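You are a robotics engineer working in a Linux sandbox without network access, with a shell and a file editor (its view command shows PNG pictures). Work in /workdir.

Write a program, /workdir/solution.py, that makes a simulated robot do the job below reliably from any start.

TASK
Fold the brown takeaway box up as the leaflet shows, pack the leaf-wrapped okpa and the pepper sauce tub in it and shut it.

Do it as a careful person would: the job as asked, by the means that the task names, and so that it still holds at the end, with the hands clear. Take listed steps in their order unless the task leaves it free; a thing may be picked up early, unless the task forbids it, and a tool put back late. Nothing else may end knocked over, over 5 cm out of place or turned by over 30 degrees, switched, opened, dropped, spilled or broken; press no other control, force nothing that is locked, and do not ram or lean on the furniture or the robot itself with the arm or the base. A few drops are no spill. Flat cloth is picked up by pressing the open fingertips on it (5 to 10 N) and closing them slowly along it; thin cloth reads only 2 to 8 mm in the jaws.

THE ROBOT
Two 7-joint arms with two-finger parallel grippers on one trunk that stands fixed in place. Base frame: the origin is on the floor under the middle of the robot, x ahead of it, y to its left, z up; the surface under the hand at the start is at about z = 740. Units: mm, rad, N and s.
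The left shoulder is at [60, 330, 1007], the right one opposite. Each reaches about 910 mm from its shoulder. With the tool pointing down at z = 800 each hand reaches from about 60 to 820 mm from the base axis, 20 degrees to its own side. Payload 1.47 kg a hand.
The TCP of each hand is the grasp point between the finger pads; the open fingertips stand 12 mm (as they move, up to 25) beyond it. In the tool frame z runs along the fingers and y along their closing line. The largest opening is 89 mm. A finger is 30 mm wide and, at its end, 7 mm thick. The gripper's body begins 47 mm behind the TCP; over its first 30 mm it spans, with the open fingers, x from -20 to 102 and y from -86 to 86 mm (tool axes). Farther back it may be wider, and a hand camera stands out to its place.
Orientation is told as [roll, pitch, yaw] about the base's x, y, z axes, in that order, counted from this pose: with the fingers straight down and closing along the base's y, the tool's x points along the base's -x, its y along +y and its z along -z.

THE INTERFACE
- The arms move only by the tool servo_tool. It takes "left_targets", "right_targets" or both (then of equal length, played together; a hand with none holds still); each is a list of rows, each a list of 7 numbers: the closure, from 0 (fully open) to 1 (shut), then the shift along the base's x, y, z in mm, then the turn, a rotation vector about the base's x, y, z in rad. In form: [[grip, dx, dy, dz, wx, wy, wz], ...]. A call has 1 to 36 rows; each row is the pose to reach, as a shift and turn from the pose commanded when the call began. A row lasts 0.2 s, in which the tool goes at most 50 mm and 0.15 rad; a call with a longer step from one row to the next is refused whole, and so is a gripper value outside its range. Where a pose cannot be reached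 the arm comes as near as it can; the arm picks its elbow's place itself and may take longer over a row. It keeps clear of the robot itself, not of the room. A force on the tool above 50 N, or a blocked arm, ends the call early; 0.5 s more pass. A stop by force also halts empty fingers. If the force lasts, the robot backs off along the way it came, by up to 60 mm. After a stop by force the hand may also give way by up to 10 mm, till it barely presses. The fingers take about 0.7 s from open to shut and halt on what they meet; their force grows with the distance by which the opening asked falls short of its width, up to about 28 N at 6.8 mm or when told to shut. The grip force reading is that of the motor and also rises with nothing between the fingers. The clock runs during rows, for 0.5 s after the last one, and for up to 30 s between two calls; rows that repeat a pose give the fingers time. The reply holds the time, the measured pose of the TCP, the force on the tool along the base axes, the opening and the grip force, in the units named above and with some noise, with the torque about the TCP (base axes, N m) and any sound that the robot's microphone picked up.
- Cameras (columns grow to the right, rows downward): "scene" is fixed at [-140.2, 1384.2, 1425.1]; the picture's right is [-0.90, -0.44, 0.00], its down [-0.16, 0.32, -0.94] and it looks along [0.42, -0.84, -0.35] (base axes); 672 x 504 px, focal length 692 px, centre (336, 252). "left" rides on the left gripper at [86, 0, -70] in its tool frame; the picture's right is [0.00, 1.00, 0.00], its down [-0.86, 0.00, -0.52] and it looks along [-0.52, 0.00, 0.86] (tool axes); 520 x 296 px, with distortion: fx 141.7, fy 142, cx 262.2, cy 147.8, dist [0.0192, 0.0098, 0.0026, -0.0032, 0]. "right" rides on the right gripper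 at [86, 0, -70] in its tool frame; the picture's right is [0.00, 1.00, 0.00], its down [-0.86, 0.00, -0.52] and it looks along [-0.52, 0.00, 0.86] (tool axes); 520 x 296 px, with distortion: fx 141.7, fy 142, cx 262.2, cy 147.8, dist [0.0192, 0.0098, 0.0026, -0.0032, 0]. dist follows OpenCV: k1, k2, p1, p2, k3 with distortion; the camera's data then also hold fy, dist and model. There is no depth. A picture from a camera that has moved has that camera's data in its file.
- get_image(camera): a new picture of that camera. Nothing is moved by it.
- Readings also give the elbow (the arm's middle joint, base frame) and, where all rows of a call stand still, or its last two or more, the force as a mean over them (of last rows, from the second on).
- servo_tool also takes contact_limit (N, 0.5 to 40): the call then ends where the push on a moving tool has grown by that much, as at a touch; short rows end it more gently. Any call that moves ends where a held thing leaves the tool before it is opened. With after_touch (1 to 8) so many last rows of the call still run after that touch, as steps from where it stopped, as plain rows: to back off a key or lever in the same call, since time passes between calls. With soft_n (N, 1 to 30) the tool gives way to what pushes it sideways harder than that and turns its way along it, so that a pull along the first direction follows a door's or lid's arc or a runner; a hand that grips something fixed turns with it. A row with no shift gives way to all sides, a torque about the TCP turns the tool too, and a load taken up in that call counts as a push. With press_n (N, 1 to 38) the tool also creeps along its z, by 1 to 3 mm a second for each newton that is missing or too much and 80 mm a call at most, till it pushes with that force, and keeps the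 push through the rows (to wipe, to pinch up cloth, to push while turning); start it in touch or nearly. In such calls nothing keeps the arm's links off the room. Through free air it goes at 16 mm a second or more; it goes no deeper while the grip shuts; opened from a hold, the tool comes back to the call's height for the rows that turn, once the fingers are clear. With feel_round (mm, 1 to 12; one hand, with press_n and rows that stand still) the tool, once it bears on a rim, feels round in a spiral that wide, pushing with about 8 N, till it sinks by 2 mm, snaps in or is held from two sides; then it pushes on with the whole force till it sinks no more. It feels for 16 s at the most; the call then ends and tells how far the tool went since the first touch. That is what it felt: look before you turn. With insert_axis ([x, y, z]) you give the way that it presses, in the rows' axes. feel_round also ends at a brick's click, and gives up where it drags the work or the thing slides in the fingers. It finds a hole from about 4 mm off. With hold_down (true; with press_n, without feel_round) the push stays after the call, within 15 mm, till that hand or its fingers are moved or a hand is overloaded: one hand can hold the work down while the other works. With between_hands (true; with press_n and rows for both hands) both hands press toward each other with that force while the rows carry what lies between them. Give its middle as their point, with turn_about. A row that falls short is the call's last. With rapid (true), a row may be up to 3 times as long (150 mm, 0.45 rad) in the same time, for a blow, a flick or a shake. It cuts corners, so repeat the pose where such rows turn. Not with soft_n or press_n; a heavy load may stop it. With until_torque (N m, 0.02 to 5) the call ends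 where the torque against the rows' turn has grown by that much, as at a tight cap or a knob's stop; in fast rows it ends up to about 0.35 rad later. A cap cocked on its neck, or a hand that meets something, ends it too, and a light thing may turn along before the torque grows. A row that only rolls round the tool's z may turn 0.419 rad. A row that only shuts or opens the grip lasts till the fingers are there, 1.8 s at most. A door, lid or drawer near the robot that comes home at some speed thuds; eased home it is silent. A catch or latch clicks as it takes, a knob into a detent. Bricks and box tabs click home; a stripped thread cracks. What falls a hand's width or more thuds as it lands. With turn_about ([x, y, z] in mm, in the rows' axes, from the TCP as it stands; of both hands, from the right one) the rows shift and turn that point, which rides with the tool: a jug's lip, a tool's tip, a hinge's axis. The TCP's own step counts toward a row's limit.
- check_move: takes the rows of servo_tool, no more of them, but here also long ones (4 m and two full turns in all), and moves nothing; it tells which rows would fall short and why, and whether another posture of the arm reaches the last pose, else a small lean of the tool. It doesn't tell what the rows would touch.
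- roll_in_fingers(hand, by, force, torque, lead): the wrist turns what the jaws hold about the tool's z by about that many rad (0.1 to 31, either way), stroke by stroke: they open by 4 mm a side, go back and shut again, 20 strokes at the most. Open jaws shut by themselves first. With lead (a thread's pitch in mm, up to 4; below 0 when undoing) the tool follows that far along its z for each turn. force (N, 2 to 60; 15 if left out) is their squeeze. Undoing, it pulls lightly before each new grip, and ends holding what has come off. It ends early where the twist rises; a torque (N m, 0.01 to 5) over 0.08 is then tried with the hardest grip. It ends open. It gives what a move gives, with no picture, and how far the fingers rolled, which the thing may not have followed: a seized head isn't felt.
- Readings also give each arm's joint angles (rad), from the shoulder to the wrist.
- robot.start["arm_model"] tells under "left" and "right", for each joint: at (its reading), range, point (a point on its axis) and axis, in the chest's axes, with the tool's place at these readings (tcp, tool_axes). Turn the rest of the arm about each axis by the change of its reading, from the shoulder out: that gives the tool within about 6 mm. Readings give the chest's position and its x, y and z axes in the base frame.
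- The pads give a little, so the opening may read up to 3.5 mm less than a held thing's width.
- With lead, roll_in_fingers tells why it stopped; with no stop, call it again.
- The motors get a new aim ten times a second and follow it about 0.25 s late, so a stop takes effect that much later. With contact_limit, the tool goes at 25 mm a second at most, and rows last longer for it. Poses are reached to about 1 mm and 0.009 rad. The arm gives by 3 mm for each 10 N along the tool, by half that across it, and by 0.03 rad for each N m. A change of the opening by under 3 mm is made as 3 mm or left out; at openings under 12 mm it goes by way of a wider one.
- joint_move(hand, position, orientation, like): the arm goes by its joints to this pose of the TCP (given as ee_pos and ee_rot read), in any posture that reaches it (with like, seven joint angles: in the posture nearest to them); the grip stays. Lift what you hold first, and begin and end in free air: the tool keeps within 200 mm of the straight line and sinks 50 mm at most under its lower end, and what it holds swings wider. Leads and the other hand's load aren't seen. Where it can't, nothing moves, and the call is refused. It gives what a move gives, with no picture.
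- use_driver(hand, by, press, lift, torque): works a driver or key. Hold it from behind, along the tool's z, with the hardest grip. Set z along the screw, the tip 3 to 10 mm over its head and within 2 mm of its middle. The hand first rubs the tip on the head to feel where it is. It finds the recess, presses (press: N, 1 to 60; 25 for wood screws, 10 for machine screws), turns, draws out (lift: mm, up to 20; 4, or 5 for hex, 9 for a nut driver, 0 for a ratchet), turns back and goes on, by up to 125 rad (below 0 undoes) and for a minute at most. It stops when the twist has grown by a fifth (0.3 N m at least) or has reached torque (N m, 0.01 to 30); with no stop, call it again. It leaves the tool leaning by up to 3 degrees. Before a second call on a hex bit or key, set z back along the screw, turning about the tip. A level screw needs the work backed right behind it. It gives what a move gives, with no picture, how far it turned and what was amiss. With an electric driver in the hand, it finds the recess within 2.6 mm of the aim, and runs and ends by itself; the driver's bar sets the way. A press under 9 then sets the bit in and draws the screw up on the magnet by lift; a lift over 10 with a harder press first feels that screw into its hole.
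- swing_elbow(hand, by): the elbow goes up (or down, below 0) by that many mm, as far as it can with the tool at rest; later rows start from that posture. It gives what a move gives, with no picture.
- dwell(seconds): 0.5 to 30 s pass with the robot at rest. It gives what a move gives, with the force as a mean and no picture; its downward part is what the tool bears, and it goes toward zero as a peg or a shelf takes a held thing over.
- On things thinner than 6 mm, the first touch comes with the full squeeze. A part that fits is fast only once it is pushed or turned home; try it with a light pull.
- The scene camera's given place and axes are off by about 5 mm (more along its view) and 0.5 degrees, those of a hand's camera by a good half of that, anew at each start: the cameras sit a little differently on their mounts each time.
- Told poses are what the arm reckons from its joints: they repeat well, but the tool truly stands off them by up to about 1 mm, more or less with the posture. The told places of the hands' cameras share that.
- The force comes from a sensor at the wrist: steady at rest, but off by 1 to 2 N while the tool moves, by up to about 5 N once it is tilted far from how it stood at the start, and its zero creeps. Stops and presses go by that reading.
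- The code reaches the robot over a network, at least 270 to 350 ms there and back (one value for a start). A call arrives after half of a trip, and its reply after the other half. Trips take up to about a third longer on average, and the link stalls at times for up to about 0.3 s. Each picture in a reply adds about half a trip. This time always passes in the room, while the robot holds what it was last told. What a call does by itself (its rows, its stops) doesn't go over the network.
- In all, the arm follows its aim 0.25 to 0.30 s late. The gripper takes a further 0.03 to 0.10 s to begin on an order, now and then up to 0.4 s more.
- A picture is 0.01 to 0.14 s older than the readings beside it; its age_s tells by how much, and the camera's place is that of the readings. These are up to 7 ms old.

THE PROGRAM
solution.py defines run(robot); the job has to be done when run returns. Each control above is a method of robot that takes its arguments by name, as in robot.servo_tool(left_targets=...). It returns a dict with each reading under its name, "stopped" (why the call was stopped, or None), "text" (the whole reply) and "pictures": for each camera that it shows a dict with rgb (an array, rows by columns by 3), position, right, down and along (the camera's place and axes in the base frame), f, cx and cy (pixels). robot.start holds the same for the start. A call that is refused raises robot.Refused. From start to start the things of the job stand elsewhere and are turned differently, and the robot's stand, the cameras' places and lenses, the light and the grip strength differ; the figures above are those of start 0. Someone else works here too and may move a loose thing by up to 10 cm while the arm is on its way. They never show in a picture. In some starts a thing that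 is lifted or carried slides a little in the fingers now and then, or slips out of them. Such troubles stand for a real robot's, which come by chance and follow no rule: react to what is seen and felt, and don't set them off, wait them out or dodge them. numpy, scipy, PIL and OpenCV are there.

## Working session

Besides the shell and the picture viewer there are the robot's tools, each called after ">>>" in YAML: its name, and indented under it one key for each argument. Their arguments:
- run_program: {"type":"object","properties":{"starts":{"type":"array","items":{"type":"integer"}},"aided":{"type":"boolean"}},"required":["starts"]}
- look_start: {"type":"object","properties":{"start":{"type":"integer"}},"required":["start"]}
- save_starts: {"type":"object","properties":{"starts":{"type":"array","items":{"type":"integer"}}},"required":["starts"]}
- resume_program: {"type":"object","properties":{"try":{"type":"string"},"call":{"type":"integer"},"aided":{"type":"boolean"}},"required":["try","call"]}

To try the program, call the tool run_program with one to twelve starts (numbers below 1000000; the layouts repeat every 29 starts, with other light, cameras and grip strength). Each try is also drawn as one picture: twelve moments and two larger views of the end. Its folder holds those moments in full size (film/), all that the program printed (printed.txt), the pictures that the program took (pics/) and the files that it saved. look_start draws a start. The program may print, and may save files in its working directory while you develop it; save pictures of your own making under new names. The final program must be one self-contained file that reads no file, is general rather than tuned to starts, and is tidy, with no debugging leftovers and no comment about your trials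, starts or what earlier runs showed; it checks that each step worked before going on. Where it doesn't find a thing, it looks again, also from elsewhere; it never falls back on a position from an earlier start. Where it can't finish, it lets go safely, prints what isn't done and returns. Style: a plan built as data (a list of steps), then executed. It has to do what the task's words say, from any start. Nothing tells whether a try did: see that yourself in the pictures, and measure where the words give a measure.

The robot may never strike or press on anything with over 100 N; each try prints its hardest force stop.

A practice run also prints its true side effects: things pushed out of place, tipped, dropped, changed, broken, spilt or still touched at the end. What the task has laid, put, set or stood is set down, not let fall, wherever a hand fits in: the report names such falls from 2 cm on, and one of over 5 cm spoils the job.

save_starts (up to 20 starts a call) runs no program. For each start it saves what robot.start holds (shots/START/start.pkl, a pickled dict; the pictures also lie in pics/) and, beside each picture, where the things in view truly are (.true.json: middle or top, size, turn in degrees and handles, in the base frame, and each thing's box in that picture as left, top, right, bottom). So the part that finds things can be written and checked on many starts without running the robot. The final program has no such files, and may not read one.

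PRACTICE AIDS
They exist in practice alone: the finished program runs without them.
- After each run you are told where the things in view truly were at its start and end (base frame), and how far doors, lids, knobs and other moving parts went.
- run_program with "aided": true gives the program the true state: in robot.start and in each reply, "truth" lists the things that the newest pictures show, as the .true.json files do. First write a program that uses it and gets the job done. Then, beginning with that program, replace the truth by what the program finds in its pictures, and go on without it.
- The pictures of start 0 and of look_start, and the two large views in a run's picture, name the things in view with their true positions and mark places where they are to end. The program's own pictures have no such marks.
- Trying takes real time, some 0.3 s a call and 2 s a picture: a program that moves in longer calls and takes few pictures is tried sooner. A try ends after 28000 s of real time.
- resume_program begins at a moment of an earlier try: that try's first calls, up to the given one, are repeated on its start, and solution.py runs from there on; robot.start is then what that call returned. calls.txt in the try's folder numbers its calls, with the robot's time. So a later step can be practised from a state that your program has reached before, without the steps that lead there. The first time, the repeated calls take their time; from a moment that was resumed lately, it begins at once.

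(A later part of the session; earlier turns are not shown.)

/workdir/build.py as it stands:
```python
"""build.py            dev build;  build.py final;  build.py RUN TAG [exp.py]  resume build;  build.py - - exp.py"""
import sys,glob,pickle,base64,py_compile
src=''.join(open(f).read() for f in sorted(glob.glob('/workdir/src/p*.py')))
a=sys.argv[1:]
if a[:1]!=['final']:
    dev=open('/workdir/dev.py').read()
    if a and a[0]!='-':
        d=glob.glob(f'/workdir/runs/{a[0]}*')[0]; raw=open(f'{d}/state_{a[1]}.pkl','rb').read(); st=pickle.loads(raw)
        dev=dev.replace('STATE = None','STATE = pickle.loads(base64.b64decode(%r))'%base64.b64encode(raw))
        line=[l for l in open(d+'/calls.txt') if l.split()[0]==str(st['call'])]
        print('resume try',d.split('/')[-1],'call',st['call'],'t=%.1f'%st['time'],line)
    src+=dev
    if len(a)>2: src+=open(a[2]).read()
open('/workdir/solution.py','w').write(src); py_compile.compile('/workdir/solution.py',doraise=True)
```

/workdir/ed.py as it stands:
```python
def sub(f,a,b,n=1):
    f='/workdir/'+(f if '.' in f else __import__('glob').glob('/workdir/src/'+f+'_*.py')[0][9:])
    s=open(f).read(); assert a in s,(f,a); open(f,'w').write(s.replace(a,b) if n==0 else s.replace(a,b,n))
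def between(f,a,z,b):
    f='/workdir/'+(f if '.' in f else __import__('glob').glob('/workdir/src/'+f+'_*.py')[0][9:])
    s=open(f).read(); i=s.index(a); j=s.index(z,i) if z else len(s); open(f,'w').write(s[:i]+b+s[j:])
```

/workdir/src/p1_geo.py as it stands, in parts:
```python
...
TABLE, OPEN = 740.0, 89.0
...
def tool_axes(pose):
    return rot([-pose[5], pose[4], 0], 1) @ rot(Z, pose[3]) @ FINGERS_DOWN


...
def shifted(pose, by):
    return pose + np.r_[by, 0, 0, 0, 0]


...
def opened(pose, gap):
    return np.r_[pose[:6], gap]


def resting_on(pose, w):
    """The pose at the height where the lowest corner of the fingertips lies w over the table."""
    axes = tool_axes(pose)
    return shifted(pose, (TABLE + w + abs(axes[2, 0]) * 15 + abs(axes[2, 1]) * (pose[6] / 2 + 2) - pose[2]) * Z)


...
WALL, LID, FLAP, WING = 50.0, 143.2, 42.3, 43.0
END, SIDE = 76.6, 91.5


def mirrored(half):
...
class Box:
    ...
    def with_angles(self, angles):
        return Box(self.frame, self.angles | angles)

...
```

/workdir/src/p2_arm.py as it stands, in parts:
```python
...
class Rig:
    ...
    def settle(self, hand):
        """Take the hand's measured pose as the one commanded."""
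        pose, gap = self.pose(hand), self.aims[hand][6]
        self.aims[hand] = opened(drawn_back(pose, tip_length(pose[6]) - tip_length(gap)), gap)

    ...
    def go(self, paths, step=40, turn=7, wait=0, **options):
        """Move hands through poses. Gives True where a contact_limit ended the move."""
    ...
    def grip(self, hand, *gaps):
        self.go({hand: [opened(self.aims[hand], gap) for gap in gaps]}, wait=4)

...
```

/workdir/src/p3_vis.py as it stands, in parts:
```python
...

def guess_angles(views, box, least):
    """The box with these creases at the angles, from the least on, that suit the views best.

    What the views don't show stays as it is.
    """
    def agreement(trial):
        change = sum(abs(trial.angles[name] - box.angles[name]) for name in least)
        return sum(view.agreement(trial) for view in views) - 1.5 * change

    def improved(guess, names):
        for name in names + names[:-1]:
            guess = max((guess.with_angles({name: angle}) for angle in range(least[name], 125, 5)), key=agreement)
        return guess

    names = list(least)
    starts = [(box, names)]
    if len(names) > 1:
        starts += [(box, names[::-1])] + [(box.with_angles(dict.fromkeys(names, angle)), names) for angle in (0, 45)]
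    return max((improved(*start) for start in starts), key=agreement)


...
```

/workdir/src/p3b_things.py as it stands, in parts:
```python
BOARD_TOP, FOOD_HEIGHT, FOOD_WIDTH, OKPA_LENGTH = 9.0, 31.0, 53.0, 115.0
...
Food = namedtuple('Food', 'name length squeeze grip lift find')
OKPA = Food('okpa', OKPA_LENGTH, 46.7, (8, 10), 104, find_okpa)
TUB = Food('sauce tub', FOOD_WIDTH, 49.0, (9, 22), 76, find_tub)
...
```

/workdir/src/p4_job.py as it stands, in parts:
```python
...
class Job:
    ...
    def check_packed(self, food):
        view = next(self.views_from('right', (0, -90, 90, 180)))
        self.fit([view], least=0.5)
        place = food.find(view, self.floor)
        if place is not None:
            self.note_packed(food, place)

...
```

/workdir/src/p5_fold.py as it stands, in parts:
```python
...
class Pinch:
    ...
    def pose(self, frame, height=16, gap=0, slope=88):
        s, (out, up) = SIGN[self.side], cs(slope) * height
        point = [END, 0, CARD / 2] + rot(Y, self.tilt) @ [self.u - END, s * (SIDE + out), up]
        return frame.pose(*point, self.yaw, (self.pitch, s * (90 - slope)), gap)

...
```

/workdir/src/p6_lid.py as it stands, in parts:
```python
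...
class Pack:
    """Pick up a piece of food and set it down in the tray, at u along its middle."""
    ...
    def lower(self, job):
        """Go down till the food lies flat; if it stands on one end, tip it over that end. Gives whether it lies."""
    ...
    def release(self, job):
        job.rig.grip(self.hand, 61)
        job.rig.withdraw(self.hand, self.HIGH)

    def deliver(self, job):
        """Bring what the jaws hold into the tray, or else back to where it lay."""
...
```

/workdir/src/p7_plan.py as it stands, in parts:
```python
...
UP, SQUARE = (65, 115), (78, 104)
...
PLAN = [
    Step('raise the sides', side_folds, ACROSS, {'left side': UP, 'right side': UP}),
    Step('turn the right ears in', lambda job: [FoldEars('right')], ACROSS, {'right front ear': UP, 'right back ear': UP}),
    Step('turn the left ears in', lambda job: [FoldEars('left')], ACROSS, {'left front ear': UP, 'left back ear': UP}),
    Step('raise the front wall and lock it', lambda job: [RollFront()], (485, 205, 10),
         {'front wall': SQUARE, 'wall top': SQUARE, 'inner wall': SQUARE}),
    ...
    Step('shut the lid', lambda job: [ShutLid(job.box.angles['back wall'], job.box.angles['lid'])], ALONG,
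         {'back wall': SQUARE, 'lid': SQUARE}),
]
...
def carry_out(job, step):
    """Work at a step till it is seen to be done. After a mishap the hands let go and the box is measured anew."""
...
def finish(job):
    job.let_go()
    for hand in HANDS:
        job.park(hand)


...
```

>>> resume_program:
  try: "072_start170"
  call: 359
  aided: true

```text
start 170: the program ran to its end; ended at 1060 s after 78 calls; force stops 1, the hardest at 57 N; side effects: none; picture: runs/080_start170/film.png
truly, at the start (base frame, mm): brown takeaway box middle [392.0, 147.0, 741.0], turned -87.0 degrees; leaf-wrapped okpa middle [288.0, -135.0, 765.0], turned 103.0 degrees; brown takeaway box inside top [394.0, 147.0, 743.0], turned -87.0 degrees; pepper sauce tub middle [374.0, -119.0, 764.0], turned 100.0 degrees; box leaflet middle [561.0, -219.0, 873.0], turned -92.0 degrees; serving board middle [329.0, -127.0, 744.0], turned 100.0 degrees; brown takeaway box left side middle [387.0, 264.0, 741.0], turned to 0.0 degrees (shut 90.0, open 0.0); brown takeaway box left back ear middle [488.0, 268.0, 741.0], turned to 0.0 degrees (shut 90.0, open 0.0); brown takeaway box left front ear middle [284.0, 259.0, 741.0], turned to -0.0 degrees (shut 90.0, open 0.0); brown takeaway box back wall middle [494.0, 152.0, 741.0], turned to -0.0 degrees (shut 90.0, open 0.0); brown takeaway box front wall middle [290.0, 142.0, 741.0], turned to -0.0 degrees (shut 90.0, open 0.0); brown takeaway box wall top middle [262.0, 141.0, 741.0], turned to -0.0 degrees (shut 90.0, open 0.0); brown takeaway box right side middle [397.0, 30.0, 741.0], turned to 0.0 degrees (shut 90.0, open 0.0); brown takeaway box right front ear middle [295.0, 26.0, 741.0], turned to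 -0.0 degrees (shut 90.0, open 0.0); brown takeaway box inner wall middle [234.0, 140.0, 741.0], turned to -0.0 degrees (shut 90.0, open 0.0); brown takeaway box left lid wing middle [588.0, 262.0, 741.0], turned to 0.0 degrees (shut 90.0, open 0.0)
truly, at the end (base frame, mm): brown takeaway box inside top [436.0, 113.0, 743.0], turned -6.0 degrees; box leaflet middle [561.0, -219.0, 873.0], turned -92.0 degrees; serving board middle [329.0, -127.0, 744.0], turned 100.0 degrees; brown takeaway box wall top middle [429.0, 38.0, 792.0], turned to 85.2 degrees (shut 90.0, open 0.0); brown takeaway box inner wall middle [429.0, 42.0, 767.0], turned to 94.0 degrees (shut 90.0, open 0.0); brown takeaway box lid middle [436.0, 119.0, 789.0], turned to 94.3 degrees (shut 90.0, open 0.0); brown takeaway box back wall middle [443.0, 189.0, 767.0], turned to 87.6 degrees (shut 90.0, open 0.0); brown takeaway box right side middle [527.0, 103.0, 767.0], turned to 89.7 degrees (shut 90.0, open 0.0); brown takeaway box left back ear middle [380.0, 191.0, 767.0], turned to 89.4 degrees (shut 90.0, open 0.0); brown takeaway box left lid wing middle [352.0, 124.0, 770.0], turned to 96.8 degrees (shut 90.0, open 0.0); brown takeaway box left side middle [345.0, 121.0, 767.0], turned to 89.7 degrees (shut 90.0, open 0.0)
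truly, parts that move: brown takeaway box left side turns from 90 (shut) to 0 (open) degrees: 0 at the start, 0 to 145.5 on the way, 89.7 at the end; brown takeaway box left back ear turns from 90 (shut) to 0 (open) degrees: 0 at the start, -25.9 to 148 on the way, 89.4 at the end; brown takeaway box left front ear turns from 90 (shut) to 0 (open) degrees: -0 at the start, -25.9 to 152.2 on the way, 89.6 at the end; brown takeaway box back wall turns from 90 (shut) to 0 (open) degrees: -0 at the start, -0.6 to 90.5 on the way, 87.6 at the end; brown takeaway box front wall turns from 90 (shut) to 0 (open) degrees: -0 at the start, -0.2 to 90.5 on the way, 89.4 at the end; brown takeaway box wall top turns from 90 (shut) to 0 (open) degrees: -0 at the start, -0 to 88.1 on the way, 85.2 at the end; brown takeaway box right side turns from 90 (shut) to 0 (open) degrees: 0 at the start, 0 to 144 on the way, 89.7 at the end; brown takeaway box right front ear turns from 90 (shut) to 0 (open) degrees: -0 at the start, -22 to 149.5 on the way, 89.6 at the end
9 True
10 True
While trying to shut the lid: stopped (left hand): the force on the tool passed its limit at 57 N (the readings are from after the stop); the commanded pose is now the measured one
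11 True
t=1060 {'BW': 88, 'FW': 89, 'IW': 94, 'LBE': 89, 'LFE': 90, 'LLW': 97, 'LS': 90, 'L': 94, 'LF': 86, 'RBE': 89, 'RFE': 90, 'RLW': 95, 'RS': 90, 'WT': 85}
```

```bash
cd /workdir && ./P 080_start170 359 500 150; echo; ./P 072_start170 359 385 150
```

```text
360 J l:371,-6,292.2 g89 BW=38 FW=89 IW=93 LBE=86 LF=74 LFE=90 LLW=97 LS=89 RBE=87 RFE=90 RLW=95 RS=89 WT=86 box=435,102,84,t0
361 s l:370,-7,279.9 g0 OK=-251,121,25,y19,t1 TUB=-226,37,24,y16,t0
362 J r:-240,83,177.1 g0
363 s r:-240,82,190.0 g89
   food okpa [ 287.8 -135.5  104.1] ([288.0, -135.0, 765.0], 103.0, 1)
365 J r:-252,122,132.0 g89
366 s r:-251,121,125.5 g66
   food okpa [ 288.7 -134.9  103.9] ([288.0, -135.0, 765.0], 103.0, 1)
368 s r:-251,120,62.4 g66
   food okpa [ 288.1 -135.2  104.2] ([288.0, -135.0, 765.0], 103.0, 1)
370 s r:-251,120,62.5 g66
371 s r:-252,121,9.5 g66 ROOM-8 TOUCH
372 s r:-251,121,14.7 g66 ROOM-3
373 s r:-251,121,14.6 g50 G7.4 ROOM-3
374 s r:-251,121,14.3 g49 G8.8 ROOM-3
375 s r:-251,121,104.4 g49 G8.8 F0,-0,-2 OK=-251,121,115,y20,t1
376 s r:29,-1,103.9 g49 G8.8 F1,-0,-3 OK=29,0,114,y89,t1
   fit r err 0.6,-0.4,0.0 share 0.82 doubt 1.3 
378 s r:29,-1,104.4 g49 G8.8 F0,-1,-2
379 s r:31,-0,103.9 g49 G8.9 F0,-0,-2 OK=31,0,114,y90,t1
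380 s r:31,-1,10.7 g49 G8.7 F1,-0,-2 OK=31,0,21,y90,t1
381 s r:31,-1,8.5 g49 G8.7 OK=31,0,19,y90,t1 TOUCH
382 s r:31,-0,8.4 g61
383 s r:31,-0,125.0 g61
384 J r:15,-1,161.7 g61
385 s r:16,-0,170.3 g89
   fit r err 0.8,-0.5,-0.2 share 0.98 doubt 1.2 
   food okpa [439.7 133.5 174.5] ([438.0, 133.0, 759.0], 174.0, 1)
== step 10 pack the sauce tub call 386 t=923
   chose [436. 103.  84.] Pack{'hand': 'right', 'yaw': 180} room 15 0.0s
387 J r:-240,83,190.1 g89
   food sauce tub [ 373.8 -119.3    0. ] ([374.0, -119.0, 764.0], 100.0, 0)
389 J r:-227,38,131.9 g89
390 s r:-226,38,125.8 g66
   food sauce tub [ 373.6 -118.8    0. ] ([374.0, -119.0, 764.0], 100.0, 0)
392 s r:-226,37,62.6 g66
   food sauce tub [ 376.8 -119.8    0. ] ([374.0, -119.0, 764.0], 100.0, 0)
394 s r:-227,34,62.5 g66
395 s r:-226,34,9.7 g66 ROOM-9 TOUCH
396 s r:-227,35,14.4 g66 ROOM-3
397 s r:-227,35,14.9 g52 G16.5 ROOM-2 TUB=-225,35,25,y16,t0
398 s r:-227,35,76.4 g52 G16.9 TUB=-225,35,87,y16,t0
399 s r:-29,-0,75.8 g52 G16.6 TUB=-28,0,87,y16,t0
   fit r err -0.6,0.0,-0.2 share 0.77 doubt 0.6 
401 s r:-29,-0,76.0 g52 G16.8
402 s r:-31,-0,75.7 g52 G16.8 TUB=-30,0,87,y16,t0
403 s r:-30,-0,7.8 g52 G16.4 TUB=-30,0,19,y16,t0 TOUCH
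404 s r:-31,-0,7.4 g61
405 s r:-31,0,125.1 g61
406 J r:15,-0,161.2 g61
407 s r:15,-0,169.8 g89
   fit r err -1.3,-0.3,-0.0 share 0.99 doubt 0.7 
   food sauce tub [432.1  72.7   0. ] ([432.0, 72.0, 758.0], 100.0, 0)
== step 11 shut the lid call 408 t=971
   chose [435. 101.  84.] ShutLid{} room 15 0.0s
409 J l:281,-0,101.4 g0
410 J r:-129,-1,123.2 g89
411 s r:-125,-1,113.7 g50
   fit rl err 1.4,0.2,-0.7 share 0.78 doubt 0.5 
414 s r:-92,2,35.7 g50 OK=32,0,19,y90,t1 TUB=-29,0,18,y16,t0
415 s l:57,0,84.6 g70 F0,-0,2 BW=90 L=42 LBE=90 RBE=90
416 s l:48,0,66.7 g80 L=56
417 s r:-121,-0,112.2 g50
418 s l:47,0,62.8 g80 L=63
419 s r:-68,0,82.2 g50 F-2,-0,-2 LF=111
420 s l:45,-0,55.5 g76 F2,0,3 r:-73,0,58.9 g50 F-3,-1,-2 BW=87 L=79 LF=107
421 s r:-162,-0,123.8 g50 ELBOW-389 LF=95
422 s l:43,-0,46.6 g76 F-1,0,3 ELBOW-389 L=93 LF=87
423 D l:44,-0,46.3 g76 F-0,-0,2 r:-162,-0,123.8 g50 ELBOW-389
424 s l:45,0,60.5 g75 ELBOW-389
425 s l:50,1,130.9 g75 ELBOW-389
426 J l:117,1,230.4 g75 ELBOW-389
427 s l:116,1,234.9 g89 ELBOW-389
   fit l err -0.7,-2.7,0.0 share 0.91 doubt 0.9  BW 118/88 L 90/93
== step 11 shut the lid call 428 t=1031
   chose [440. 110.  85.] ShutLid{} room 15 0.0s
429 J r:-162,0,260.1 g50
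430 J r:-268,-48,291.5 g50
431 s r:-267,-49,289.8 g0
432 J l:-131,-15,87.1 g89 F-0,1,5 LF=85 box=435,105,84,t0 stopped (left hand): the force on the tool passed its limit at 57 N (the readings are from a
   FAILED stopped (left hand): the force on the tool passed its limit at 57 N (the readings are from after the stop); the commanded pose is now the me
433 s l:-98,-18,128.9 g89 box=436,112,84,t0 OK=31,0,19,y90,t1 TUB=-31,0,18,y17,t0
434 J l:-25,-3,235.0 g89
   fit l err -10.6,-2.7,-0.7 share 0.73 doubt 1.5  BW 75/88 L 100/94
   fit l err -7.9,-2.1,0.2 share 0.91 doubt 0.9  BW 79/88 L 94/94
436 J l:361,-7,291.8 g89
437 s l:360,-6,279.7 g0
== end call 437 t=1060

360 J l:372,-6,291.9 g89
361 s l:370,-7,280.2 g0
362 J r:-240,83,176.8 g0
363 s r:-240,82,191.1 g89
   food okpa [ 288.2 -135.6  103.9] ([288.0, -135.0, 765.0], 103.0, 1)
365 J r:-252,121,132.3 g89
366 s r:-252,121,124.8 g66
   food okpa [ 288.4 -135.   104.1] ([288.0, -135.0, 765.0], 103.0, 1)
368 s r:-251,122,62.0 g66
   food okpa [ 288.  -134.7  103.8] ([288.0, -135.0, 765.0], 103.0, 1)
370 s r:-251,121,62.1 g66
371 s r:-251,121,9.5 g66 ROOM-8 TOUCH
372 s r:-250,122,14.5 g66 ROOM-3
373 s r:-251,122,14.4 g50 G6.8 ROOM-3
374 s r:-251,122,14.3 g49 G10.3 ROOM-3
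375 s r:-250,122,14.4 g49 G8.0 ROOM-3
376 s r:-250,122,14.6 g49 G10.0 ROOM-3
377 s r:-251,122,104.5 g49 G10.9 F0,-0,-2 OK=-258,119,89,y19,t66
378 s r:-101,26,104.4 g49 G10.6 F0,-0,-2 box=487,223,77,t0 OK=-100,17,89,y96,t66
   fit r err -130.9,22.1,6.8 share 0.0 doubt 100.0 
   fit r err 1.5,12.9,-4.1 share 0.29 doubt 3.3 
   fit r err -3.4,-4.6,-11.1 share 0.04 doubt 84.0 
   FAILED the box is not where it should be
380 s r:-101,26,104.4 g49 G10.0 F1,-0,-2
381 s r:-394,113,104.2 g49 G9.9 F0,-1,-2 OK=-400,109,89,y26,t66
382 s r:-393,114,78.3 g49 G10.9 OK=-402,110,63,y28,t65 TOUCH
383 s r:-394,114,82.0 g49 G10.2 F1,0,-2 OK=-402,110,67,y28,t65
384 s r:-395,113,78.4 g49 G10.7 OK=-402,109,63,y28,t65 TOUCH
385 s r:-393,113,81.5 g49 G10.6 F0,-0,-2 OK=-401,110,66,y28,t65
```

```bash
cd /workdir; grep -l -E 'OK=[-0-9,]+y[-0-9]+,t[1-9][0-9]' runs/*/log.txt; grep -l -E 'not in the fingers' runs/*/log.txt; sed -n '374,380p' runs/072_start170/calls.txt | cut -c1-200; ./P 072_start170 385 410 150
```

```text
runs/055_start6/log.txt
runs/056_start0/log.txt
runs/056_start11/log.txt
runs/056_start19/log.txt
runs/056_start4/log.txt
runs/056_start7/log.txt
runs/057_start0/log.txt
runs/058_start0/log.txt
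runs/060_start0/log.txt
runs/072_start170/log.txt
runs/056_start0/log.txt
runs/056_start7/log.txt
374 895.7 s servo_tool
375 898.0 s servo_tool
376 900.7 s servo_tool
377 903.3 s servo_tool
378 907.5 s servo_tool
379 907.9 s get_image
380 910.5 s servo_tool
385 s r:-393,113,81.5 g49 G10.6 F0,-0,-2 OK=-401,110,66,y28,t65
386 s r:-392,114,78.4 g49 G10.3 F1,-0,-2 OK=-400,110,64,y28,t65 TOUCH
387 s r:-393,114,80.7 g49 G10.4 F0,-0,-3 OK=-401,110,66,y28,t65
388 s r:-393,114,80.3 g61 OK=-442,90,25,y26,t1
389 s r:-394,114,125.6 g61
390 J l:-145,20,158.1 g0
391 s l:-146,20,169.2 g89
   fit l err -130.9,22.1,6.8 share 0.0 doubt 100.0 
   fit l err 15.6,-9.7,0.8 share 0.0 doubt 100.0 
   fit l err 37.5,-5.0,-3.0 share 0.19 doubt 4.8 
   FAILED the box is not where it should be
393 J l:-132,36,169.4 g89
   fit ll err -124.9,8.8,3.6 share 0.02 doubt 61.9 
   fit ll err 0.3,-2.7,-0.4 share 0.99 doubt 0.6 
== step 9 pack the okpa call 394 t=938
   chose [440. 110.  85.] Pack{'hand': 'right', 'yaw': 90} room 15 0.0s
   chose via [465. 166.  81.] Pinch{'hand': 'left', 'side': 'left', 'yaw': 180} room 15 0.0s
395 J l:1,94,139.0 g89
396 s l:1,93,127.6 g44
   fit l err -0.6,-1.7,-0.5 share 0.97 doubt 0.7 
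398 s l:1,90,17.5 g44
399 s l:-1,92,17.5 g3 F0,1,4
400 s l:0,93,18.7 g3 box=440,109,85,t1
401 s l:0,92,18.3 g24
402 s l:-0,94,129.6 g24
   fit l err -0.5,-0.8,-0.5 share 0.96 doubt 0.6 
404 J l:362,-9,278.8 g24
405 s l:362,-8,280.6 g0
406 J r:-246,91,181.3 g61
407 s r:-247,92,189.8 g89
   food okpa [ 299.4 -189.5  104.2] ([299.0, -188.0, 765.0], 103.0, 1)
409 J r:-310,114,132.4 g89
410 s r:-311,114,124.8 g66
   food okpa [ 300.2 -188.7  104. ] ([299.0, -188.0, 765.0], 103.0, 1)
```

```bash
cd /workdir && python3 - <<'E'
from ed import *
sub('p3b',"(8, 10), 104, find_okpa)","(8, 10), 138, find_okpa)")
sub('p3',"""def guess_angles(views, box, least):
    \"\"\"The box with these creases at the angles, from the least on, that suit the views best.
""","""def guess_angles(views, box, least):
    \"\"\"The box with these creases at the angles, from the least on, that suit the views best.
""")
sub('p3',"""            guess = max((guess.with_angles({name: angle}) for angle in range(least[name], 125, 5)), key=agreement)
""","""            angles = range(least[name], MOST_FOLDED.get(name, 120) + 1, 5)
            guess = max((guess.with_angles({name: angle}) for angle in angles), key=agreement)
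""")
sub('p1',"""END, SIDE = 76.6, 91.5
""","""END, SIDE = 76.6, 91.5
MOST_FOLDED = {'base': 90, 'front wall': 90, 'back wall': 90, 'lid': 90}        # other panels stop these
""")
sub('p7',"{'back wall': SQUARE, 'lid': SQUARE}","{'back wall': UP, 'lid': SQUARE}")
E
cat > e.py <<'E'
def experiment(job):
    rig=job.rig
    rig.aims['left']=rig.pose('left'); rig.aims['right']=opened(rig.pose('right'),46.3); rig.settle('right')
    p=Pack(OKPA,30,90)
    p.deliver(job); job.check_packed(OKPA); print(job.packed)
    for k in (9,10,11): print(k, carry_out(job, PLAN[k]))
    finish(job)
E
python3 build.py 072_start170 9 e.py; grep -E '^== step 9' -A2 runs/072_start170/log.txt | head -3
```

```text
resume try 072_start170 call 359 t=864.5 ['359 864.8 s get_image\n']
== step 9 pack the okpa call 359 t=864 {'BW': 38, 'FW': 89, 'IW': 93, 'LBE': 86, 'LFE': 90, 'LLW': 97, 'LS': 89, 'LF': 74, 'RBE': 87, 'RFE': 90, 'RLW': 95, 'RS': 89, 'WT': 86}
   chose [436. 100.  84.] Pack{'hand': 'right', 'yaw': 90} room 15 0.0s
360 J l:372,-6,291.9 g89 j[-2.   0.5  1.9  1.9 -0.5  1.4  0.1]
```

>>> resume_program:
  try: "072_start170"
  call: 377
  aided: true

```text
start 170: the program ran to its end; ended at 1055 s after 59 calls; force stops 0; side effects: none; picture: runs/081_start170/film.png
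truly, at the start (base frame, mm): brown takeaway box middle [392.0, 147.0, 741.0], turned -87.0 degrees; leaf-wrapped okpa middle [288.0, -135.0, 765.0], turned 103.0 degrees; brown takeaway box inside top [394.0, 147.0, 743.0], turned -87.0 degrees; pepper sauce tub middle [374.0, -119.0, 764.0], turned 100.0 degrees; box leaflet middle [561.0, -219.0, 873.0], turned -92.0 degrees; serving board middle [329.0, -127.0, 744.0], turned 100.0 degrees; brown takeaway box left side middle [387.0, 264.0, 741.0], turned to 0.0 degrees (shut 90.0, open 0.0); brown takeaway box left back ear middle [488.0, 268.0, 741.0], turned to 0.0 degrees (shut 90.0, open 0.0); brown takeaway box left front ear middle [284.0, 259.0, 741.0], turned to -0.0 degrees (shut 90.0, open 0.0); brown takeaway box back wall middle [494.0, 152.0, 741.0], turned to -0.0 degrees (shut 90.0, open 0.0); brown takeaway box front wall middle [290.0, 142.0, 741.0], turned to -0.0 degrees (shut 90.0, open 0.0); brown takeaway box wall top middle [262.0, 141.0, 741.0], turned to -0.0 degrees (shut 90.0, open 0.0); brown takeaway box right side middle [397.0, 30.0, 741.0], turned to 0.0 degrees (shut 90.0, open 0.0); brown takeaway box right front ear middle [295.0, 26.0, 741.0], turned to -0.0 degrees (shut 90.0, open 0.0); brown takeaway box inner wall middle [234.0, 140.0, 741.0], turned to -0.0 degrees (shut 90.0, open 0.0); brown takeaway box left lid wing middle [588.0, 262.0, 741.0], turned to 0.0 degrees (shut 90.0, open 0.0)
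truly, at the end (base frame, mm): box leaflet middle [561.0, -219.0, 873.0], turned -92.0 degrees; brown takeaway box wall top middle [427.0, 29.0, 792.0], turned to 85.9 degrees (shut 90.0, open 0.0); serving board middle [329.0, -127.0, 744.0], turned 100.0 degrees; brown takeaway box front wall middle [426.0, 26.0, 767.0], turned to 89.4 degrees (shut 90.0, open 0.0); brown takeaway box inner wall middle [427.0, 33.0, 767.0], turned to 93.3 degrees (shut 90.0, open 0.0); brown takeaway box lid middle [436.0, 109.0, 791.0], turned to 93.1 degrees (shut 90.0, open 0.0); brown takeaway box right side middle [526.0, 91.0, 767.0], turned to 89.5 degrees (shut 90.0, open 0.0); brown takeaway box back wall middle [445.0, 179.0, 767.0], turned to 87.5 degrees (shut 90.0, open 0.0); brown takeaway box left back ear middle [381.0, 183.0, 767.0], turned to 89.4 degrees (shut 90.0, open 0.0); brown takeaway box left lid wing middle [352.0, 116.0, 772.0], turned to 96.6 degrees (shut 90.0, open 0.0); brown takeaway box left side middle [344.0, 113.0, 767.0], turned to 89.5 degrees (shut 90.0, open 0.0)
truly, parts that move: brown takeaway box left side turns from 90 (shut) to 0 (open) degrees: 0 at the start, 0 to 89.5 on the way, 89.5 at the end; brown takeaway box left back ear turns from 90 (shut) to 0 (open) degrees: 0 at the start, 0 to 90.4 on the way, 89.4 at the end; brown takeaway box left front ear turns from 90 (shut) to 0 (open) degrees: -0 at the start, -0 to -0 on the way, -0 at the end; brown takeaway box back wall turns from 90 (shut) to 0 (open) degrees: -0 at the start, -0 to 90.5 on the way, 87.5 at the end; brown takeaway box front wall turns from 90 (shut) to 0 (open) degrees: -0 at the start, -0 to 89.5 on the way, 89.4 at the end; brown takeaway box wall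 top turns from 90 (shut) to 0 (open) degrees: -0 at the start, -0 to 86 on the way, 85.9 at the end; brown takeaway box right side turns from 90 (shut) to 0 (open) degrees: 0 at the start, 0 to 89.5 on the way, 89.5 at the end; brown takeaway box right front ear turns from 90 (shut) to 0 (open) degrees: -0 at the start, -0 to 89.6 on the way, 89.6 at the end
{'okpa': np.float64(30.46819181432975)}
9 True
10 True
11 True
t=1055 {'BW': 88, 'FW': 89, 'IW': 93, 'LBE': 89, 'LFE': 90, 'LLW': 97, 'LS': 90, 'L': 93, 'LF': 87, 'RBE': 89, 'RFE': 90, 'RLW': 94, 'RS': 90, 'WT': 86}
```

```bash
cd /workdir && ./P 081_start170 359 400 150 | head -30; grep fit runs/081_start170/log.txt | tail -2
```

```text
360 s r:-251,122,137.9 g49 G9.4 F0,-0,-2 BW=38 FW=89 IW=93 LBE=86 LF=74 LFE=90 LLW=97 LS=89 RBE=87 RFE=90 RLW=95 RS=89 WT=86 box=435,102,84,t0 OK=-251
361 s r:29,-1,137.6 g49 G10.2 F0,-0,-2 OK=29,0,148,y89,t1
   fit r err 0.6,-0.6,0.1 share 0.93 doubt 0.9 
363 s r:29,-1,137.7 g49 G10.2 F0,-0,-2
364 s r:31,-1,137.8 g49 G9.8 F1,-0,-2 OK=31,0,148,y90,t1
365 s r:32,-0,39.7 g49 G9.5 F1,-0,-2 OK=31,0,50,y90,t1
366 s r:32,-1,8.7 g49 G9.7 OK=32,0,19,y90,t1 TOUCH
367 s r:32,-1,8.3 g60
368 s r:31,-0,124.8 g60
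369 J r:15,-0,161.2 g60
370 s r:16,-1,169.8 g88
   fit r err 2.3,-0.4,-0.2 share 0.96 doubt 1.3 
   food okpa [439.9 134.4 174.9] ([439.0, 133.0, 759.0], 174.0, 1)
== step 10 pack the sauce tub call 371 t=932
   chose [436. 104.  84.] Pack{'hand': 'right', 'yaw': 180} room 15 0.0s
372 J r:-240,83,189.8 g88
   food sauce tub [ 374.1 -119.3    0. ] ([374.0, -119.0, 764.0], 100.0, 0)
374 J r:-226,37,132.2 g88
375 s r:-226,37,125.1 g66
   food sauce tub [ 374.2 -119.     0. ] ([374.0, -119.0, 764.0], 100.0, 0)
377 s r:-226,38,61.8 g66
   food sauce tub [ 376.7 -121.3    0. ] ([374.0, -119.0, 764.0], 100.0, 0)
379 s r:-228,35,62.0 g66
380 s r:-228,34,9.6 g66 ROOM-8 TOUCH
381 s r:-229,35,13.8 g66 ROOM-4
382 s r:-229,36,14.6 g52 G17.8 ROOM-3
383 s r:-229,35,76.6 g52 G17.4 TUB=-225,35,87,y16,t0
384 s r:-28,0,76.3 g52 G17.7 TUB=-26,1,87,y16,t0
   fit r err -0.6,-0.1,-0.2 share 0.76 doubt 0.7 
386 s r:-29,0,76.3 g52 G18.0
   fit rl err 1.5,0.1,-0.8 share 0.83 doubt 0.6 
   fit l err -1.5,-1.4,-0.1 share 0.96 doubt 0.5  BW 91/88 L 86/93
```

```bash
cd /workdir && cat > e.py <<'E'
def experiment(job):
    real=Pack.squeeze; n=[0]
    def squeeze(self, job):
        n[0]+=1
        if n[0]==1:
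            a=job.rig.aims['right']; job.rig.go({'right':shifted(a, 22*tool_axes(a)[:,0])},step=5,wait=2)
        real(self, job)
    Pack.squeeze=squeeze
    for k in (9,10,11): print(k, carry_out(job, PLAN[k]))
    finish(job)
E
python3 build.py 072_start170 9 e.py
```

```text
resume try 072_start170 call 359 t=864.5 ['359 864.8 s get_image\n']
```

>>> resume_program:
  try: "072_start170"
  call: 359
  aided: true

```text
start 170: the program ran to its end; ended at 1052 s after 75 calls; force stops 0; side effects: none; picture: runs/082_start170/film.png
truly, at the start (base frame, mm): brown takeaway box middle [392.0, 147.0, 741.0], turned -87.0 degrees; leaf-wrapped okpa middle [288.0, -135.0, 765.0], turned 103.0 degrees; brown takeaway box inside top [394.0, 147.0, 743.0], turned -87.0 degrees; pepper sauce tub middle [374.0, -119.0, 764.0], turned 100.0 degrees; box leaflet middle [561.0, -219.0, 873.0], turned -92.0 degrees; serving board middle [329.0, -127.0, 744.0], turned 100.0 degrees; brown takeaway box left side middle [387.0, 264.0, 741.0], turned to 0.0 degrees (shut 90.0, open 0.0); brown takeaway box left back ear middle [488.0, 268.0, 741.0], turned to 0.0 degrees (shut 90.0, open 0.0); brown takeaway box left front ear middle [284.0, 259.0, 741.0], turned to -0.0 degrees (shut 90.0, open 0.0); brown takeaway box back wall middle [494.0, 152.0, 741.0], turned to -0.0 degrees (shut 90.0, open 0.0); brown takeaway box front wall middle [290.0, 142.0, 741.0], turned to -0.0 degrees (shut 90.0, open 0.0); brown takeaway box wall top middle [262.0, 141.0, 741.0], turned to -0.0 degrees (shut 90.0, open 0.0); brown takeaway box right side middle [397.0, 30.0, 741.0], turned to 0.0 degrees (shut 90.0, open 0.0); brown takeaway box right front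 ear middle [295.0, 26.0, 741.0], turned to -0.0 degrees (shut 90.0, open 0.0); brown takeaway box inner wall middle [234.0, 140.0, 741.0], turned to -0.0 degrees (shut 90.0, open 0.0); brown takeaway box left lid wing middle [588.0, 262.0, 741.0], turned to 0.0 degrees (shut 90.0, open 0.0)
truly, at the end (base frame, mm): box leaflet middle [561.0, -219.0, 873.0], turned -92.0 degrees; brown takeaway box wall top middle [427.0, 29.0, 792.0], turned to 85.6 degrees (shut 90.0, open 0.0); serving board middle [329.0, -127.0, 744.0], turned 100.0 degrees; brown takeaway box front wall middle [426.0, 26.0, 767.0], turned to 89.4 degrees (shut 90.0, open 0.0); brown takeaway box inner wall middle [427.0, 33.0, 767.0], turned to 93.5 degrees (shut 90.0, open 0.0); brown takeaway box lid flap middle [428.0, 37.0, 771.0], turned to 87.0 degrees (shut 90.0, open 0.0); brown takeaway box lid middle [436.0, 109.0, 791.0], turned to 92.6 degrees (shut 90.0, open 0.0); brown takeaway box right side middle [526.0, 92.0, 767.0], turned to 89.4 degrees (shut 90.0, open 0.0); brown takeaway box back wall middle [444.0, 179.0, 767.0], turned to 87.5 degrees (shut 90.0, open 0.0); brown takeaway box left back ear middle [380.0, 182.0, 767.0], turned to 89.4 degrees (shut 90.0, open 0.0); brown takeaway box left lid wing middle [351.0, 116.0, 772.0], turned to 96.7 degrees (shut 90.0, open 0.0); brown takeaway box left side middle [344.0, 112.0, 767.0], turned to 89.4 degrees (shut 90.0, open 0.0)
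truly, parts that move: brown takeaway box left side turns from 90 (shut) to 0 (open) degrees: 0 at the start, 0 to 89.4 on the way, 89.4 at the end; brown takeaway box left back ear turns from 90 (shut) to 0 (open) degrees: 0 at the start, 0 to 90.1 on the way, 89.4 at the end; brown takeaway box left front ear turns from 90 (shut) to 0 (open) degrees: -0 at the start, -0 to -0 on the way, -0 at the end; brown takeaway box back wall turns from 90 (shut) to 0 (open) degrees: -0 at the start, -0 to 90.5 on the way, 87.5 at the end; brown takeaway box front wall turns from 90 (shut) to 0 (open) degrees: -0 at the start, -0 to 89.5 on the way, 89.4 at the end; brown takeaway box wall top turns from 90 (shut) to 0 (open) degrees: -0 at the start, -0 to 86 on the way, 85.6 at the end; brown takeaway box right side turns from 90 (shut) to 0 (open) degrees: 0 at the start, 0 to 89.4 on the way, 89.4 at the end; brown takeaway box right front ear turns from 90 (shut) to 0 (open) degrees: -0 at the start, -0 to 89.6 on the way, 89.6 at the end
9 True
10 True
11 True
t=1052 {'BW': 88, 'FW': 89, 'IW': 94, 'LBE': 89, 'LFE': 90, 'LLW': 97, 'LS': 89, 'L': 93, 'LF': 87, 'RBE': 89, 'RFE': 90, 'RLW': 95, 'RS': 89, 'WT': 86}
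```

```bash
cd /workdir && ./P 082_start170 371 392 150 | head -30; ./P 082_start170 392 440 150 | grep -E 'OK=|fit'
```

```text
371 s r:-250,121,9.4 g66 ROOM-7 TOUCH
372 s r:-251,122,14.0 g66 ROOM-3
373 s r:-272,114,13.7 g66 ROOM-4
374 s r:-271,114,14.1 g50 G7.9 ROOM-3
375 s r:-271,114,14.3 g49 G9.8 ROOM-4
376 s r:-272,114,138.6 g49 G9.5 F0,-0,-2 OK=-251,122,149,y20,t1
377 s r:28,-1,137.9 g49 G10.1 F1,-0,-2 OK=27,22,149,y89,t1
   fit r err 1.5,-1.5,0.4 share 0.96 doubt 1.0 
379 s r:28,-1,138.2 g49 G10.3 F0,0,-2
380 s r:32,-1,138.1 g49 G9.6 F1,-1,-2 OK=31,22,149,y90,t1
381 s r:31,-2,40.3 g49 G9.6 F0,-0,-2 OK=30,21,51,y90,t1
382 s r:32,-2,7.6 g49 G10.3 OK=31,21,19,y90,t1 TOUCH
383 s r:32,-1,7.4 g61
384 s r:31,-1,124.9 g61
385 J r:16,-1,161.3 g61
386 s r:17,-1,170.1 g89
   fit r err 2.1,-1.0,-0.0 share 0.97 doubt 1.2 
   food okpa [415.5 135.8 175.4] ([417.0, 136.0, 759.0], 174.0, 1)
== step 10 pack the sauce tub call 387 t=929
   chose [436. 104.  84.] Pack{'hand': 'right', 'yaw': 180} room 15 0.0s
388 J r:-240,82,190.1 g89
   food sauce tub [ 374.7 -119.5    0. ] ([374.0, -119.0, 764.0], 100.0, 0)
390 J r:-227,37,132.1 g89
391 s r:-227,37,125.5 g66
   food sauce tub [ 374.2 -118.9    0. ] ([374.0, -119.0, 764.0], 100.0, 0)
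   fit r err -0.5,-0.3,-0.1 share 0.77 doubt 0.7 
   fit r err -1.8,-0.7,-0.1 share 0.98 doubt 0.5 
   fit rl err 1.8,0.1,-0.6 share 0.82 doubt 0.5 
   fit l err -1.1,-1.0,-0.5 share 0.96 doubt 0.6  BW 92/88 L 84/93
```

```bash
cd /workdir && cat > e.py <<'E'
def experiment(job):
    real=Pack.squeeze; n=[0]
    def squeeze(self, job):
        n[0]+=1
        if n[0]==1:
            a=job.rig.aims['right']; job.rig.go({'right':shifted(a, 24*tool_axes(a)[:,0]+9*Z)},step=5,wait=2)
            job.rig.grip('right',58,53,48.0)
        else: real(self, job)
    Pack.squeeze=squeeze
    for k in (9,): print(k, carry_out(job, PLAN[k]))
E
python3 build.py 072_start170 9 e.py
```

```text
resume try 072_start170 call 359 t=864.5 ['359 864.8 s get_image\n']
```

>>> resume_program:
  try: "072_start170"
  call: 359
  aided: true

```text
start 170: the program ran to its end; ended at 1020 s after 65 calls; force stops 0; side effects: none; picture: runs/083_start170/film.png
truly, at the start (base frame, mm): brown takeaway box middle [392.0, 147.0, 741.0], turned -87.0 degrees; leaf-wrapped okpa middle [288.0, -135.0, 765.0], turned 103.0 degrees; brown takeaway box inside top [394.0, 147.0, 743.0], turned -87.0 degrees; pepper sauce tub middle [374.0, -119.0, 764.0], turned 100.0 degrees; box leaflet middle [561.0, -219.0, 873.0], turned -92.0 degrees; serving board middle [329.0, -127.0, 744.0], turned 100.0 degrees; brown takeaway box left side middle [387.0, 264.0, 741.0], turned to 0.0 degrees (shut 90.0, open 0.0); brown takeaway box left back ear middle [488.0, 268.0, 741.0], turned to 0.0 degrees (shut 90.0, open 0.0); brown takeaway box left front ear middle [284.0, 259.0, 741.0], turned to -0.0 degrees (shut 90.0, open 0.0); brown takeaway box back wall middle [494.0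, 152.0, 741.0], turned to -0.0 degrees (shut 90.0, open 0.0); brown takeaway box front wall middle [290.0, 142.0, 741.0], turned to -0.0 degrees (shut 90.0, open 0.0); brown takeaway box wall top middle [262.0, 141.0, 741.0], turned to -0.0 degrees (shut 90.0, open 0.0); brown takeaway box right side middle [397.0, 30.0, 741.0], turned to 0.0 degrees (shut 90.0, open 0.0); brown takeaway box right front ear middle [295.0, 26.0, 741.0], turned to -0.0 degrees (shut 90.0, open 0.0); brown takeaway box inner wall middle [234.0, 140.0, 741.0], turned to -0.0 degrees (shut 90.0, open 0.0); brown takeaway box left lid wing middle [588.0, 262.0, 741.0], turned to 0.0 degrees (shut 90.0, open 0.0)
truly, at the end (base frame, mm): brown takeaway box middle [435.0, 102.0, 741.0], turned -6.0 degrees; leaf-wrapped okpa middle [437.0, 134.0, 759.0], turned 174.0 degrees; brown takeaway box inside top [435.0, 103.0, 743.0], turned -6.0 degrees; pepper sauce tub middle [374.0, -119.0, 764.0], turned 100.0 degrees; brown takeaway box wall top middle [427.0, 28.0, 792.0], turned to 85.9 degrees (shut 90.0, open 0.0); brown takeaway box inner wall middle [427.0, 32.0, 767.0], turned to 93.2 degrees (shut 90.0, open 0.0); brown takeaway box right back ear middle [507.0, 169.0, 767.0], turned to 87.3 degrees (shut 90.0, open 0.0); brown takeaway box left back ear middle [379.0, 183.0, 767.0], turned to 86.2 degrees (shut 90.0, open 0.0); brown takeaway box front wall middle [427.0, 25.0, 767.0], turned to 89.4 degrees (shut 90.0, open 0.0); brown takeaway box right side middle [526.0, 92.0, 767.0], turned to 89.0 degrees (shut 90.0, open 0.0); brown takeaway box left side middle [344.0, 112.0, 767.0], turned to 89.0 degrees (shut 90.0, open 0.0); brown takeaway box back wall middle [445.0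, 197.0, 757.0], turned to 38.2 degrees (shut 90.0, open 0.0); brown takeaway box lid middle [454.0, 273.0, 816.0], turned to -0.3 degrees (shut 90.0, open 0.0); brown takeaway box left lid wing middle [368.0, 273.0, 833.0], turned to 96.9 degrees (shut 90.0, open 0.0); brown takeaway box right lid wing middle [538.0, 255.0, 833.0], turned to 94.7 degrees (shut 90.0, open 0.0); brown takeaway box lid flap middle [459.0, 321.0, 879.0], turned to 73.8 degrees (shut 90.0, open 0.0)
truly, parts that move: brown takeaway box left side turns from 90 (shut) to 0 (open) degrees: 0 at the start, 0 to 89 on the way, 89 at the end; brown takeaway box left back ear turns from 90 (shut) to 0 (open) degrees: 0 at the start, 0 to 86.2 on the way, 86.2 at the end; brown takeaway box left front ear turns from 90 (shut) to 0 (open) degrees: -0 at the start, -0 to -0 on the way, -0 at the end; brown takeaway box back wall turns from 90 (shut) to 0 (open) degrees: -0 at the start, -0 to 38.2 on the way, 38.2 at the end; brown takeaway box front wall turns from 90 (shut) to 0 (open) degrees: -0 at the start, -0 to 89.4 on the way, 89.4 at the end; brown takeaway box wall top turns from 90 (shut) to 0 (open) degrees: -0 at the start, -0 to 86 on the way, 85.9 at the end; brown takeaway box right side turns from 90 (shut) to 0 (open) degrees: 0 at the start, 0 to 89 on the way, 89 at the end; brown takeaway box right front ear turns from 90 (shut) to 0 (open) degrees: -0 at the start, -0 to 89.6 on the way, 89.6 at the end
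While trying to pack the okpa: the okpa does not go down into the box
9 True
t=1020 {'BW': 38, 'FW': 89, 'IW': 93, 'LBE': 86, 'LFE': 90, 'LLW': 97, 'LS': 89, 'LF': 74, 'RBE': 87, 'RFE': 90, 'RLW': 95, 'RS': 89, 'WT': 86}
```

```bash
cd /workdir && ./P 083_start170 371 440 150 | head -50
```

```text
371 s r:-251,121,9.4 g66 ROOM-7 TOUCH
372 s r:-251,121,14.1 g66 ROOM-3
373 s r:-273,113,22.6 g66 ROOM-5
374 s r:-274,113,23.1 g50 G7.9 ROOM-5
375 s r:-273,113,137.9 g50 G7.4 F1,-0,-3 OK=-262,117,119,y20,t64
376 s r:28,-2,138.4 g50 G7.4 F0,-1,-2 OK=28,10,119,y90,t64
   fit r err 0.8,-0.3,0.1 share 0.9 doubt 1.0 
378 s r:28,-2,137.7 g50 G7.7 F0,-0,-3
379 s r:31,-0,138.4 g50 G7.8 F0,-0,-2 OK=30,12,119,y90,t64
380 s r:31,-1,75.1 g50 G7.3 F1,-0,-2 OK=30,12,57,y91,t63 TOUCH
381 s r:31,0,79.6 g50 G7.6 F1,-0,-3 OK=30,13,61,y90,t63
382 s r:30,1,71.5 g50 G7.9 F0,-0,-2 OK=29,17,55,y90,t56 TOUCH
383 s r:32,0,75.9 g50 G7.3 F1,-0,-2 OK=31,13,58,y91,t61
384 s r:32,-10,75.0 g50 G7.3 OK=31,3,57,y91,t63 TOUCH
385 s r:30,-0,77.9 g50 G7.6 F1,-1,-2 OK=29,13,60,y91,t63
   FAILED the okpa does not go down into the box
386 s r:31,-1,137.6 g50 G7.4 F1,-1,-2 OK=29,12,119,y91,t63
387 s r:-274,112,137.1 g50 G7.1 F1,-1,-2 OK=-262,117,119,y22,t64
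388 s r:-274,112,80.8 g50 G7.8 F1,-1,-2 OK=-263,117,63,y24,t64 TOUCH
389 s r:-273,113,85.3 g50 G7.6 F1,-1,-2 OK=-262,118,68,y23,t64
390 s r:-270,114,77.8 g50 G7.2 F0,-1,-2 OK=-257,119,61,y23,t58 TOUCH
391 s r:-273,113,81.8 g50 G7.2 F0,-0,-2 OK=-260,118,65,y23,t59
392 s r:-280,110,77.5 g50 G7.6 F1,-1,-2 OK=-266,116,61,y23,t56 TOUCH
393 s r:-273,112,81.8 g50 G7.5 F0,-0,-2 OK=-260,118,66,y24,t56
394 s r:-274,112,81.5 g61 OK=-295,105,25,y20,t1
395 s r:-273,113,126.1 g61
396 J l:-14,-1,157.4 g0
397 s l:-14,-0,170.1 g89
   fit l err -0.9,-0.9,-0.4 share 0.97 doubt 1.0 
== step 9 pack the okpa call 398 t=958
   chose [436. 101.  84.] Pack{'hand': 'right', 'yaw': 90} room 15 0.0s
399 J l:371,-7,292.0 g89
400 s l:371,-7,279.8 g0
401 J r:-240,82,181.4 g61
402 s r:-240,82,190.0 g89
   food okpa [ 299.  -182.7  105.7] ([299.0, -181.0, 765.0], 104.0, 1)
404 J r:-297,106,132.5 g89
405 s r:-297,106,125.1 g66
   food okpa [ 298.9 -182.1  104.6] ([299.0, -181.0, 765.0], 104.0, 1)
407 s r:-297,105,61.6 g66
   food okpa [ 299.3 -182.6  104.5] ([299.0, -181.0, 765.0], 104.0, 1)
409 s r:-297,105,61.7 g66
410 s r:-297,105,9.5 g66 ROOM-6 TOUCH
411 s r:-297,105,14.2 g66 ROOM-3
412 s r:-297,105,14.3 g49 G8.9 ROOM-4
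413 s r:-297,105,137.9 g49 G8.9 F0,-1,-3 OK=-294,106,147,y20,t7
414 s r:29,-1,137.6 g49 G8.6 F0,-1,-3 OK=28,0,145,y89,t10
   fit r err 1.0,-0.6,0.2 share 0.92 doubt 1.0 
416 s r:28,-1,137.7 g49 G8.5 F0,-1,-3
417 s r:31,-0,137.9 g49 G8.5 F0,-1,-3 OK=30,2,146,y90,t10
```

```bash
cd /workdir && python3 - <<'E'
from ed import *
between('p6','    def lower(self, job):','    def release(self, job):\n        job.rig.grip(self.hand, 61)','''    def lower(self, job):
        """Go down till the food lies flat; if it stands on one end, give way as it tips. Gives whether it lies."""
        rig, hand = job.rig, self.hand
        for touch in (dict(contact_limit=5), dict(contact_limit=9, soft_n=1.5), dict(contact_limit=9, soft_n=1)):
            rig.go({hand: resting_on(rig.aims[hand], 2)}, step=3, **touch)
            rig.settle(hand)
            if rig.pose(hand)[2] < TABLE + BOARD_TOP + 13:
                return True
        return False

''')
E
python3 build.py 072_start170 9 e.py
```

```text
resume try 072_start170 call 359 t=864.5 ['359 864.8 s get_image\n']
```

>>> resume_program:
  try: "072_start170"
  call: 359
  aided: true

```text
start 170: the program ran to its end; ended at 925 s after 27 calls; force stops 0; side effects: none; picture: runs/084_start170/film.png
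truly, at the start (base frame, mm): brown takeaway box middle [392.0, 147.0, 741.0], turned -87.0 degrees; leaf-wrapped okpa middle [288.0, -135.0, 765.0], turned 103.0 degrees; brown takeaway box inside top [394.0, 147.0, 743.0], turned -87.0 degrees; pepper sauce tub middle [374.0, -119.0, 764.0], turned 100.0 degrees; box leaflet middle [561.0, -219.0, 873.0], turned -92.0 degrees; serving board middle [329.0, -127.0, 744.0], turned 100.0 degrees; brown takeaway box left side middle [387.0, 264.0, 741.0], turned to 0.0 degrees (shut 90.0, open 0.0); brown takeaway box left back ear middle [488.0, 268.0, 741.0], turned to 0.0 degrees (shut 90.0, open 0.0); brown takeaway box left front ear middle [284.0, 259.0, 741.0], turned to -0.0 degrees (shut 90.0, open 0.0); brown takeaway box back wall middle [494.0, 152.0, 741.0], turned to -0.0 degrees (shut 90.0, open 0.0); brown takeaway box front wall middle [290.0, 142.0, 741.0], turned to -0.0 degrees (shut 90.0, open 0.0); brown takeaway box wall top middle [262.0, 141.0, 741.0], turned to -0.0 degrees (shut 90.0, open 0.0); brown takeaway box right side middle [397.0, 30.0, 741.0], turned to 0.0 degrees (shut 90.0, open 0.0); brown takeaway box right front ear middle [295.0, 26.0, 741.0], turned to -0.0 degrees (shut 90.0, open 0.0); brown takeaway box inner wall middle [234.0, 140.0, 741.0], turned to -0.0 degrees (shut 90.0, open 0.0); brown takeaway box left lid wing middle [588.0, 262.0, 741.0], turned to 0.0 degrees (shut 90.0, open 0.0)
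truly, at the end (base frame, mm): brown takeaway box middle [435.0, 102.0, 741.0], turned -6.0 degrees; leaf-wrapped okpa middle [416.0, 135.0, 759.0], turned 175.0 degrees; brown takeaway box inside top [435.0, 103.0, 743.0], turned -6.0 degrees; pepper sauce tub middle [374.0, -119.0, 764.0], turned 100.0 degrees; brown takeaway box wall top middle [427.0, 29.0, 792.0], turned to 85.9 degrees (shut 90.0, open 0.0); brown takeaway box inner wall middle [427.0, 32.0, 767.0], turned to 93.2 degrees (shut 90.0, open 0.0); brown takeaway box right back ear middle [507.0, 169.0, 767.0], turned to 87.3 degrees (shut 90.0, open 0.0); brown takeaway box left back ear middle [380.0, 183.0, 767.0], turned to 86.2 degrees (shut 90.0, open 0.0); brown takeaway box right side middle [526.0, 92.0, 767.0], turned to 89.0 degrees (shut 90.0, open 0.0); brown takeaway box front wall middle [427.0, 25.0, 767.0], turned to 89.4 degrees (shut 90.0, open 0.0); brown takeaway box left side middle [344.0, 112.0, 767.0], turned to 89.0 degrees (shut 90.0, open 0.0); brown takeaway box back wall middle [445.0, 198.0, 757.0], turned to 38.1 degrees (shut 90.0, open 0.0); brown takeaway box lid middle [454.0, 273.0, 816.0], turned to -0.3 degrees (shut 90.0, open 0.0); brown takeaway box right lid wing middle [538.0, 255.0, 833.0], turned to 94.7 degrees (shut 90.0, open 0.0); brown takeaway box left lid wing middle [368.0, 273.0, 833.0], turned to 96.9 degrees (shut 90.0, open 0.0); brown takeaway box lid flap middle [459.0, 322.0, 879.0], turned to 73.8 degrees (shut 90.0, open 0.0)
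truly, parts that move: brown takeaway box left side turns from 90 (shut) to 0 (open) degrees: 0 at the start, 0 to 89 on the way, 89 at the end; brown takeaway box left back ear turns from 90 (shut) to 0 (open) degrees: 0 at the start, 0 to 86.2 on the way, 86.2 at the end; brown takeaway box left front ear turns from 90 (shut) to 0 (open) degrees: -0 at the start, -0 to -0 on the way, -0 at the end; brown takeaway box back wall turns from 90 (shut) to 0 (open) degrees: -0 at the start, -0 to 38.2 on the way, 38.1 at the end; brown takeaway box front wall turns from 90 (shut) to 0 (open) degrees: -0 at the start, -0 to 89.4 on the way, 89.4 at the end; brown takeaway box wall top turns from 90 (shut) to 0 (open) degrees: -0 at the start, -0 to 86 on the way, 85.9 at the end; brown takeaway box right side turns from 90 (shut) to 0 (open) degrees: 0 at the start, 0 to 89 on the way, 89 at the end; brown takeaway box right front ear turns from 90 (shut) to 0 (open) degrees: -0 at the start, -0 to 89.6 on the way, 89.6 at the end
9 True
t=925 {'BW': 38, 'FW': 89, 'IW': 93, 'LBE': 86, 'LFE': 90, 'LLW': 97, 'LS': 89, 'LF': 74, 'RBE': 87, 'RFE': 90, 'RLW': 95, 'RS': 89, 'WT': 86}
```

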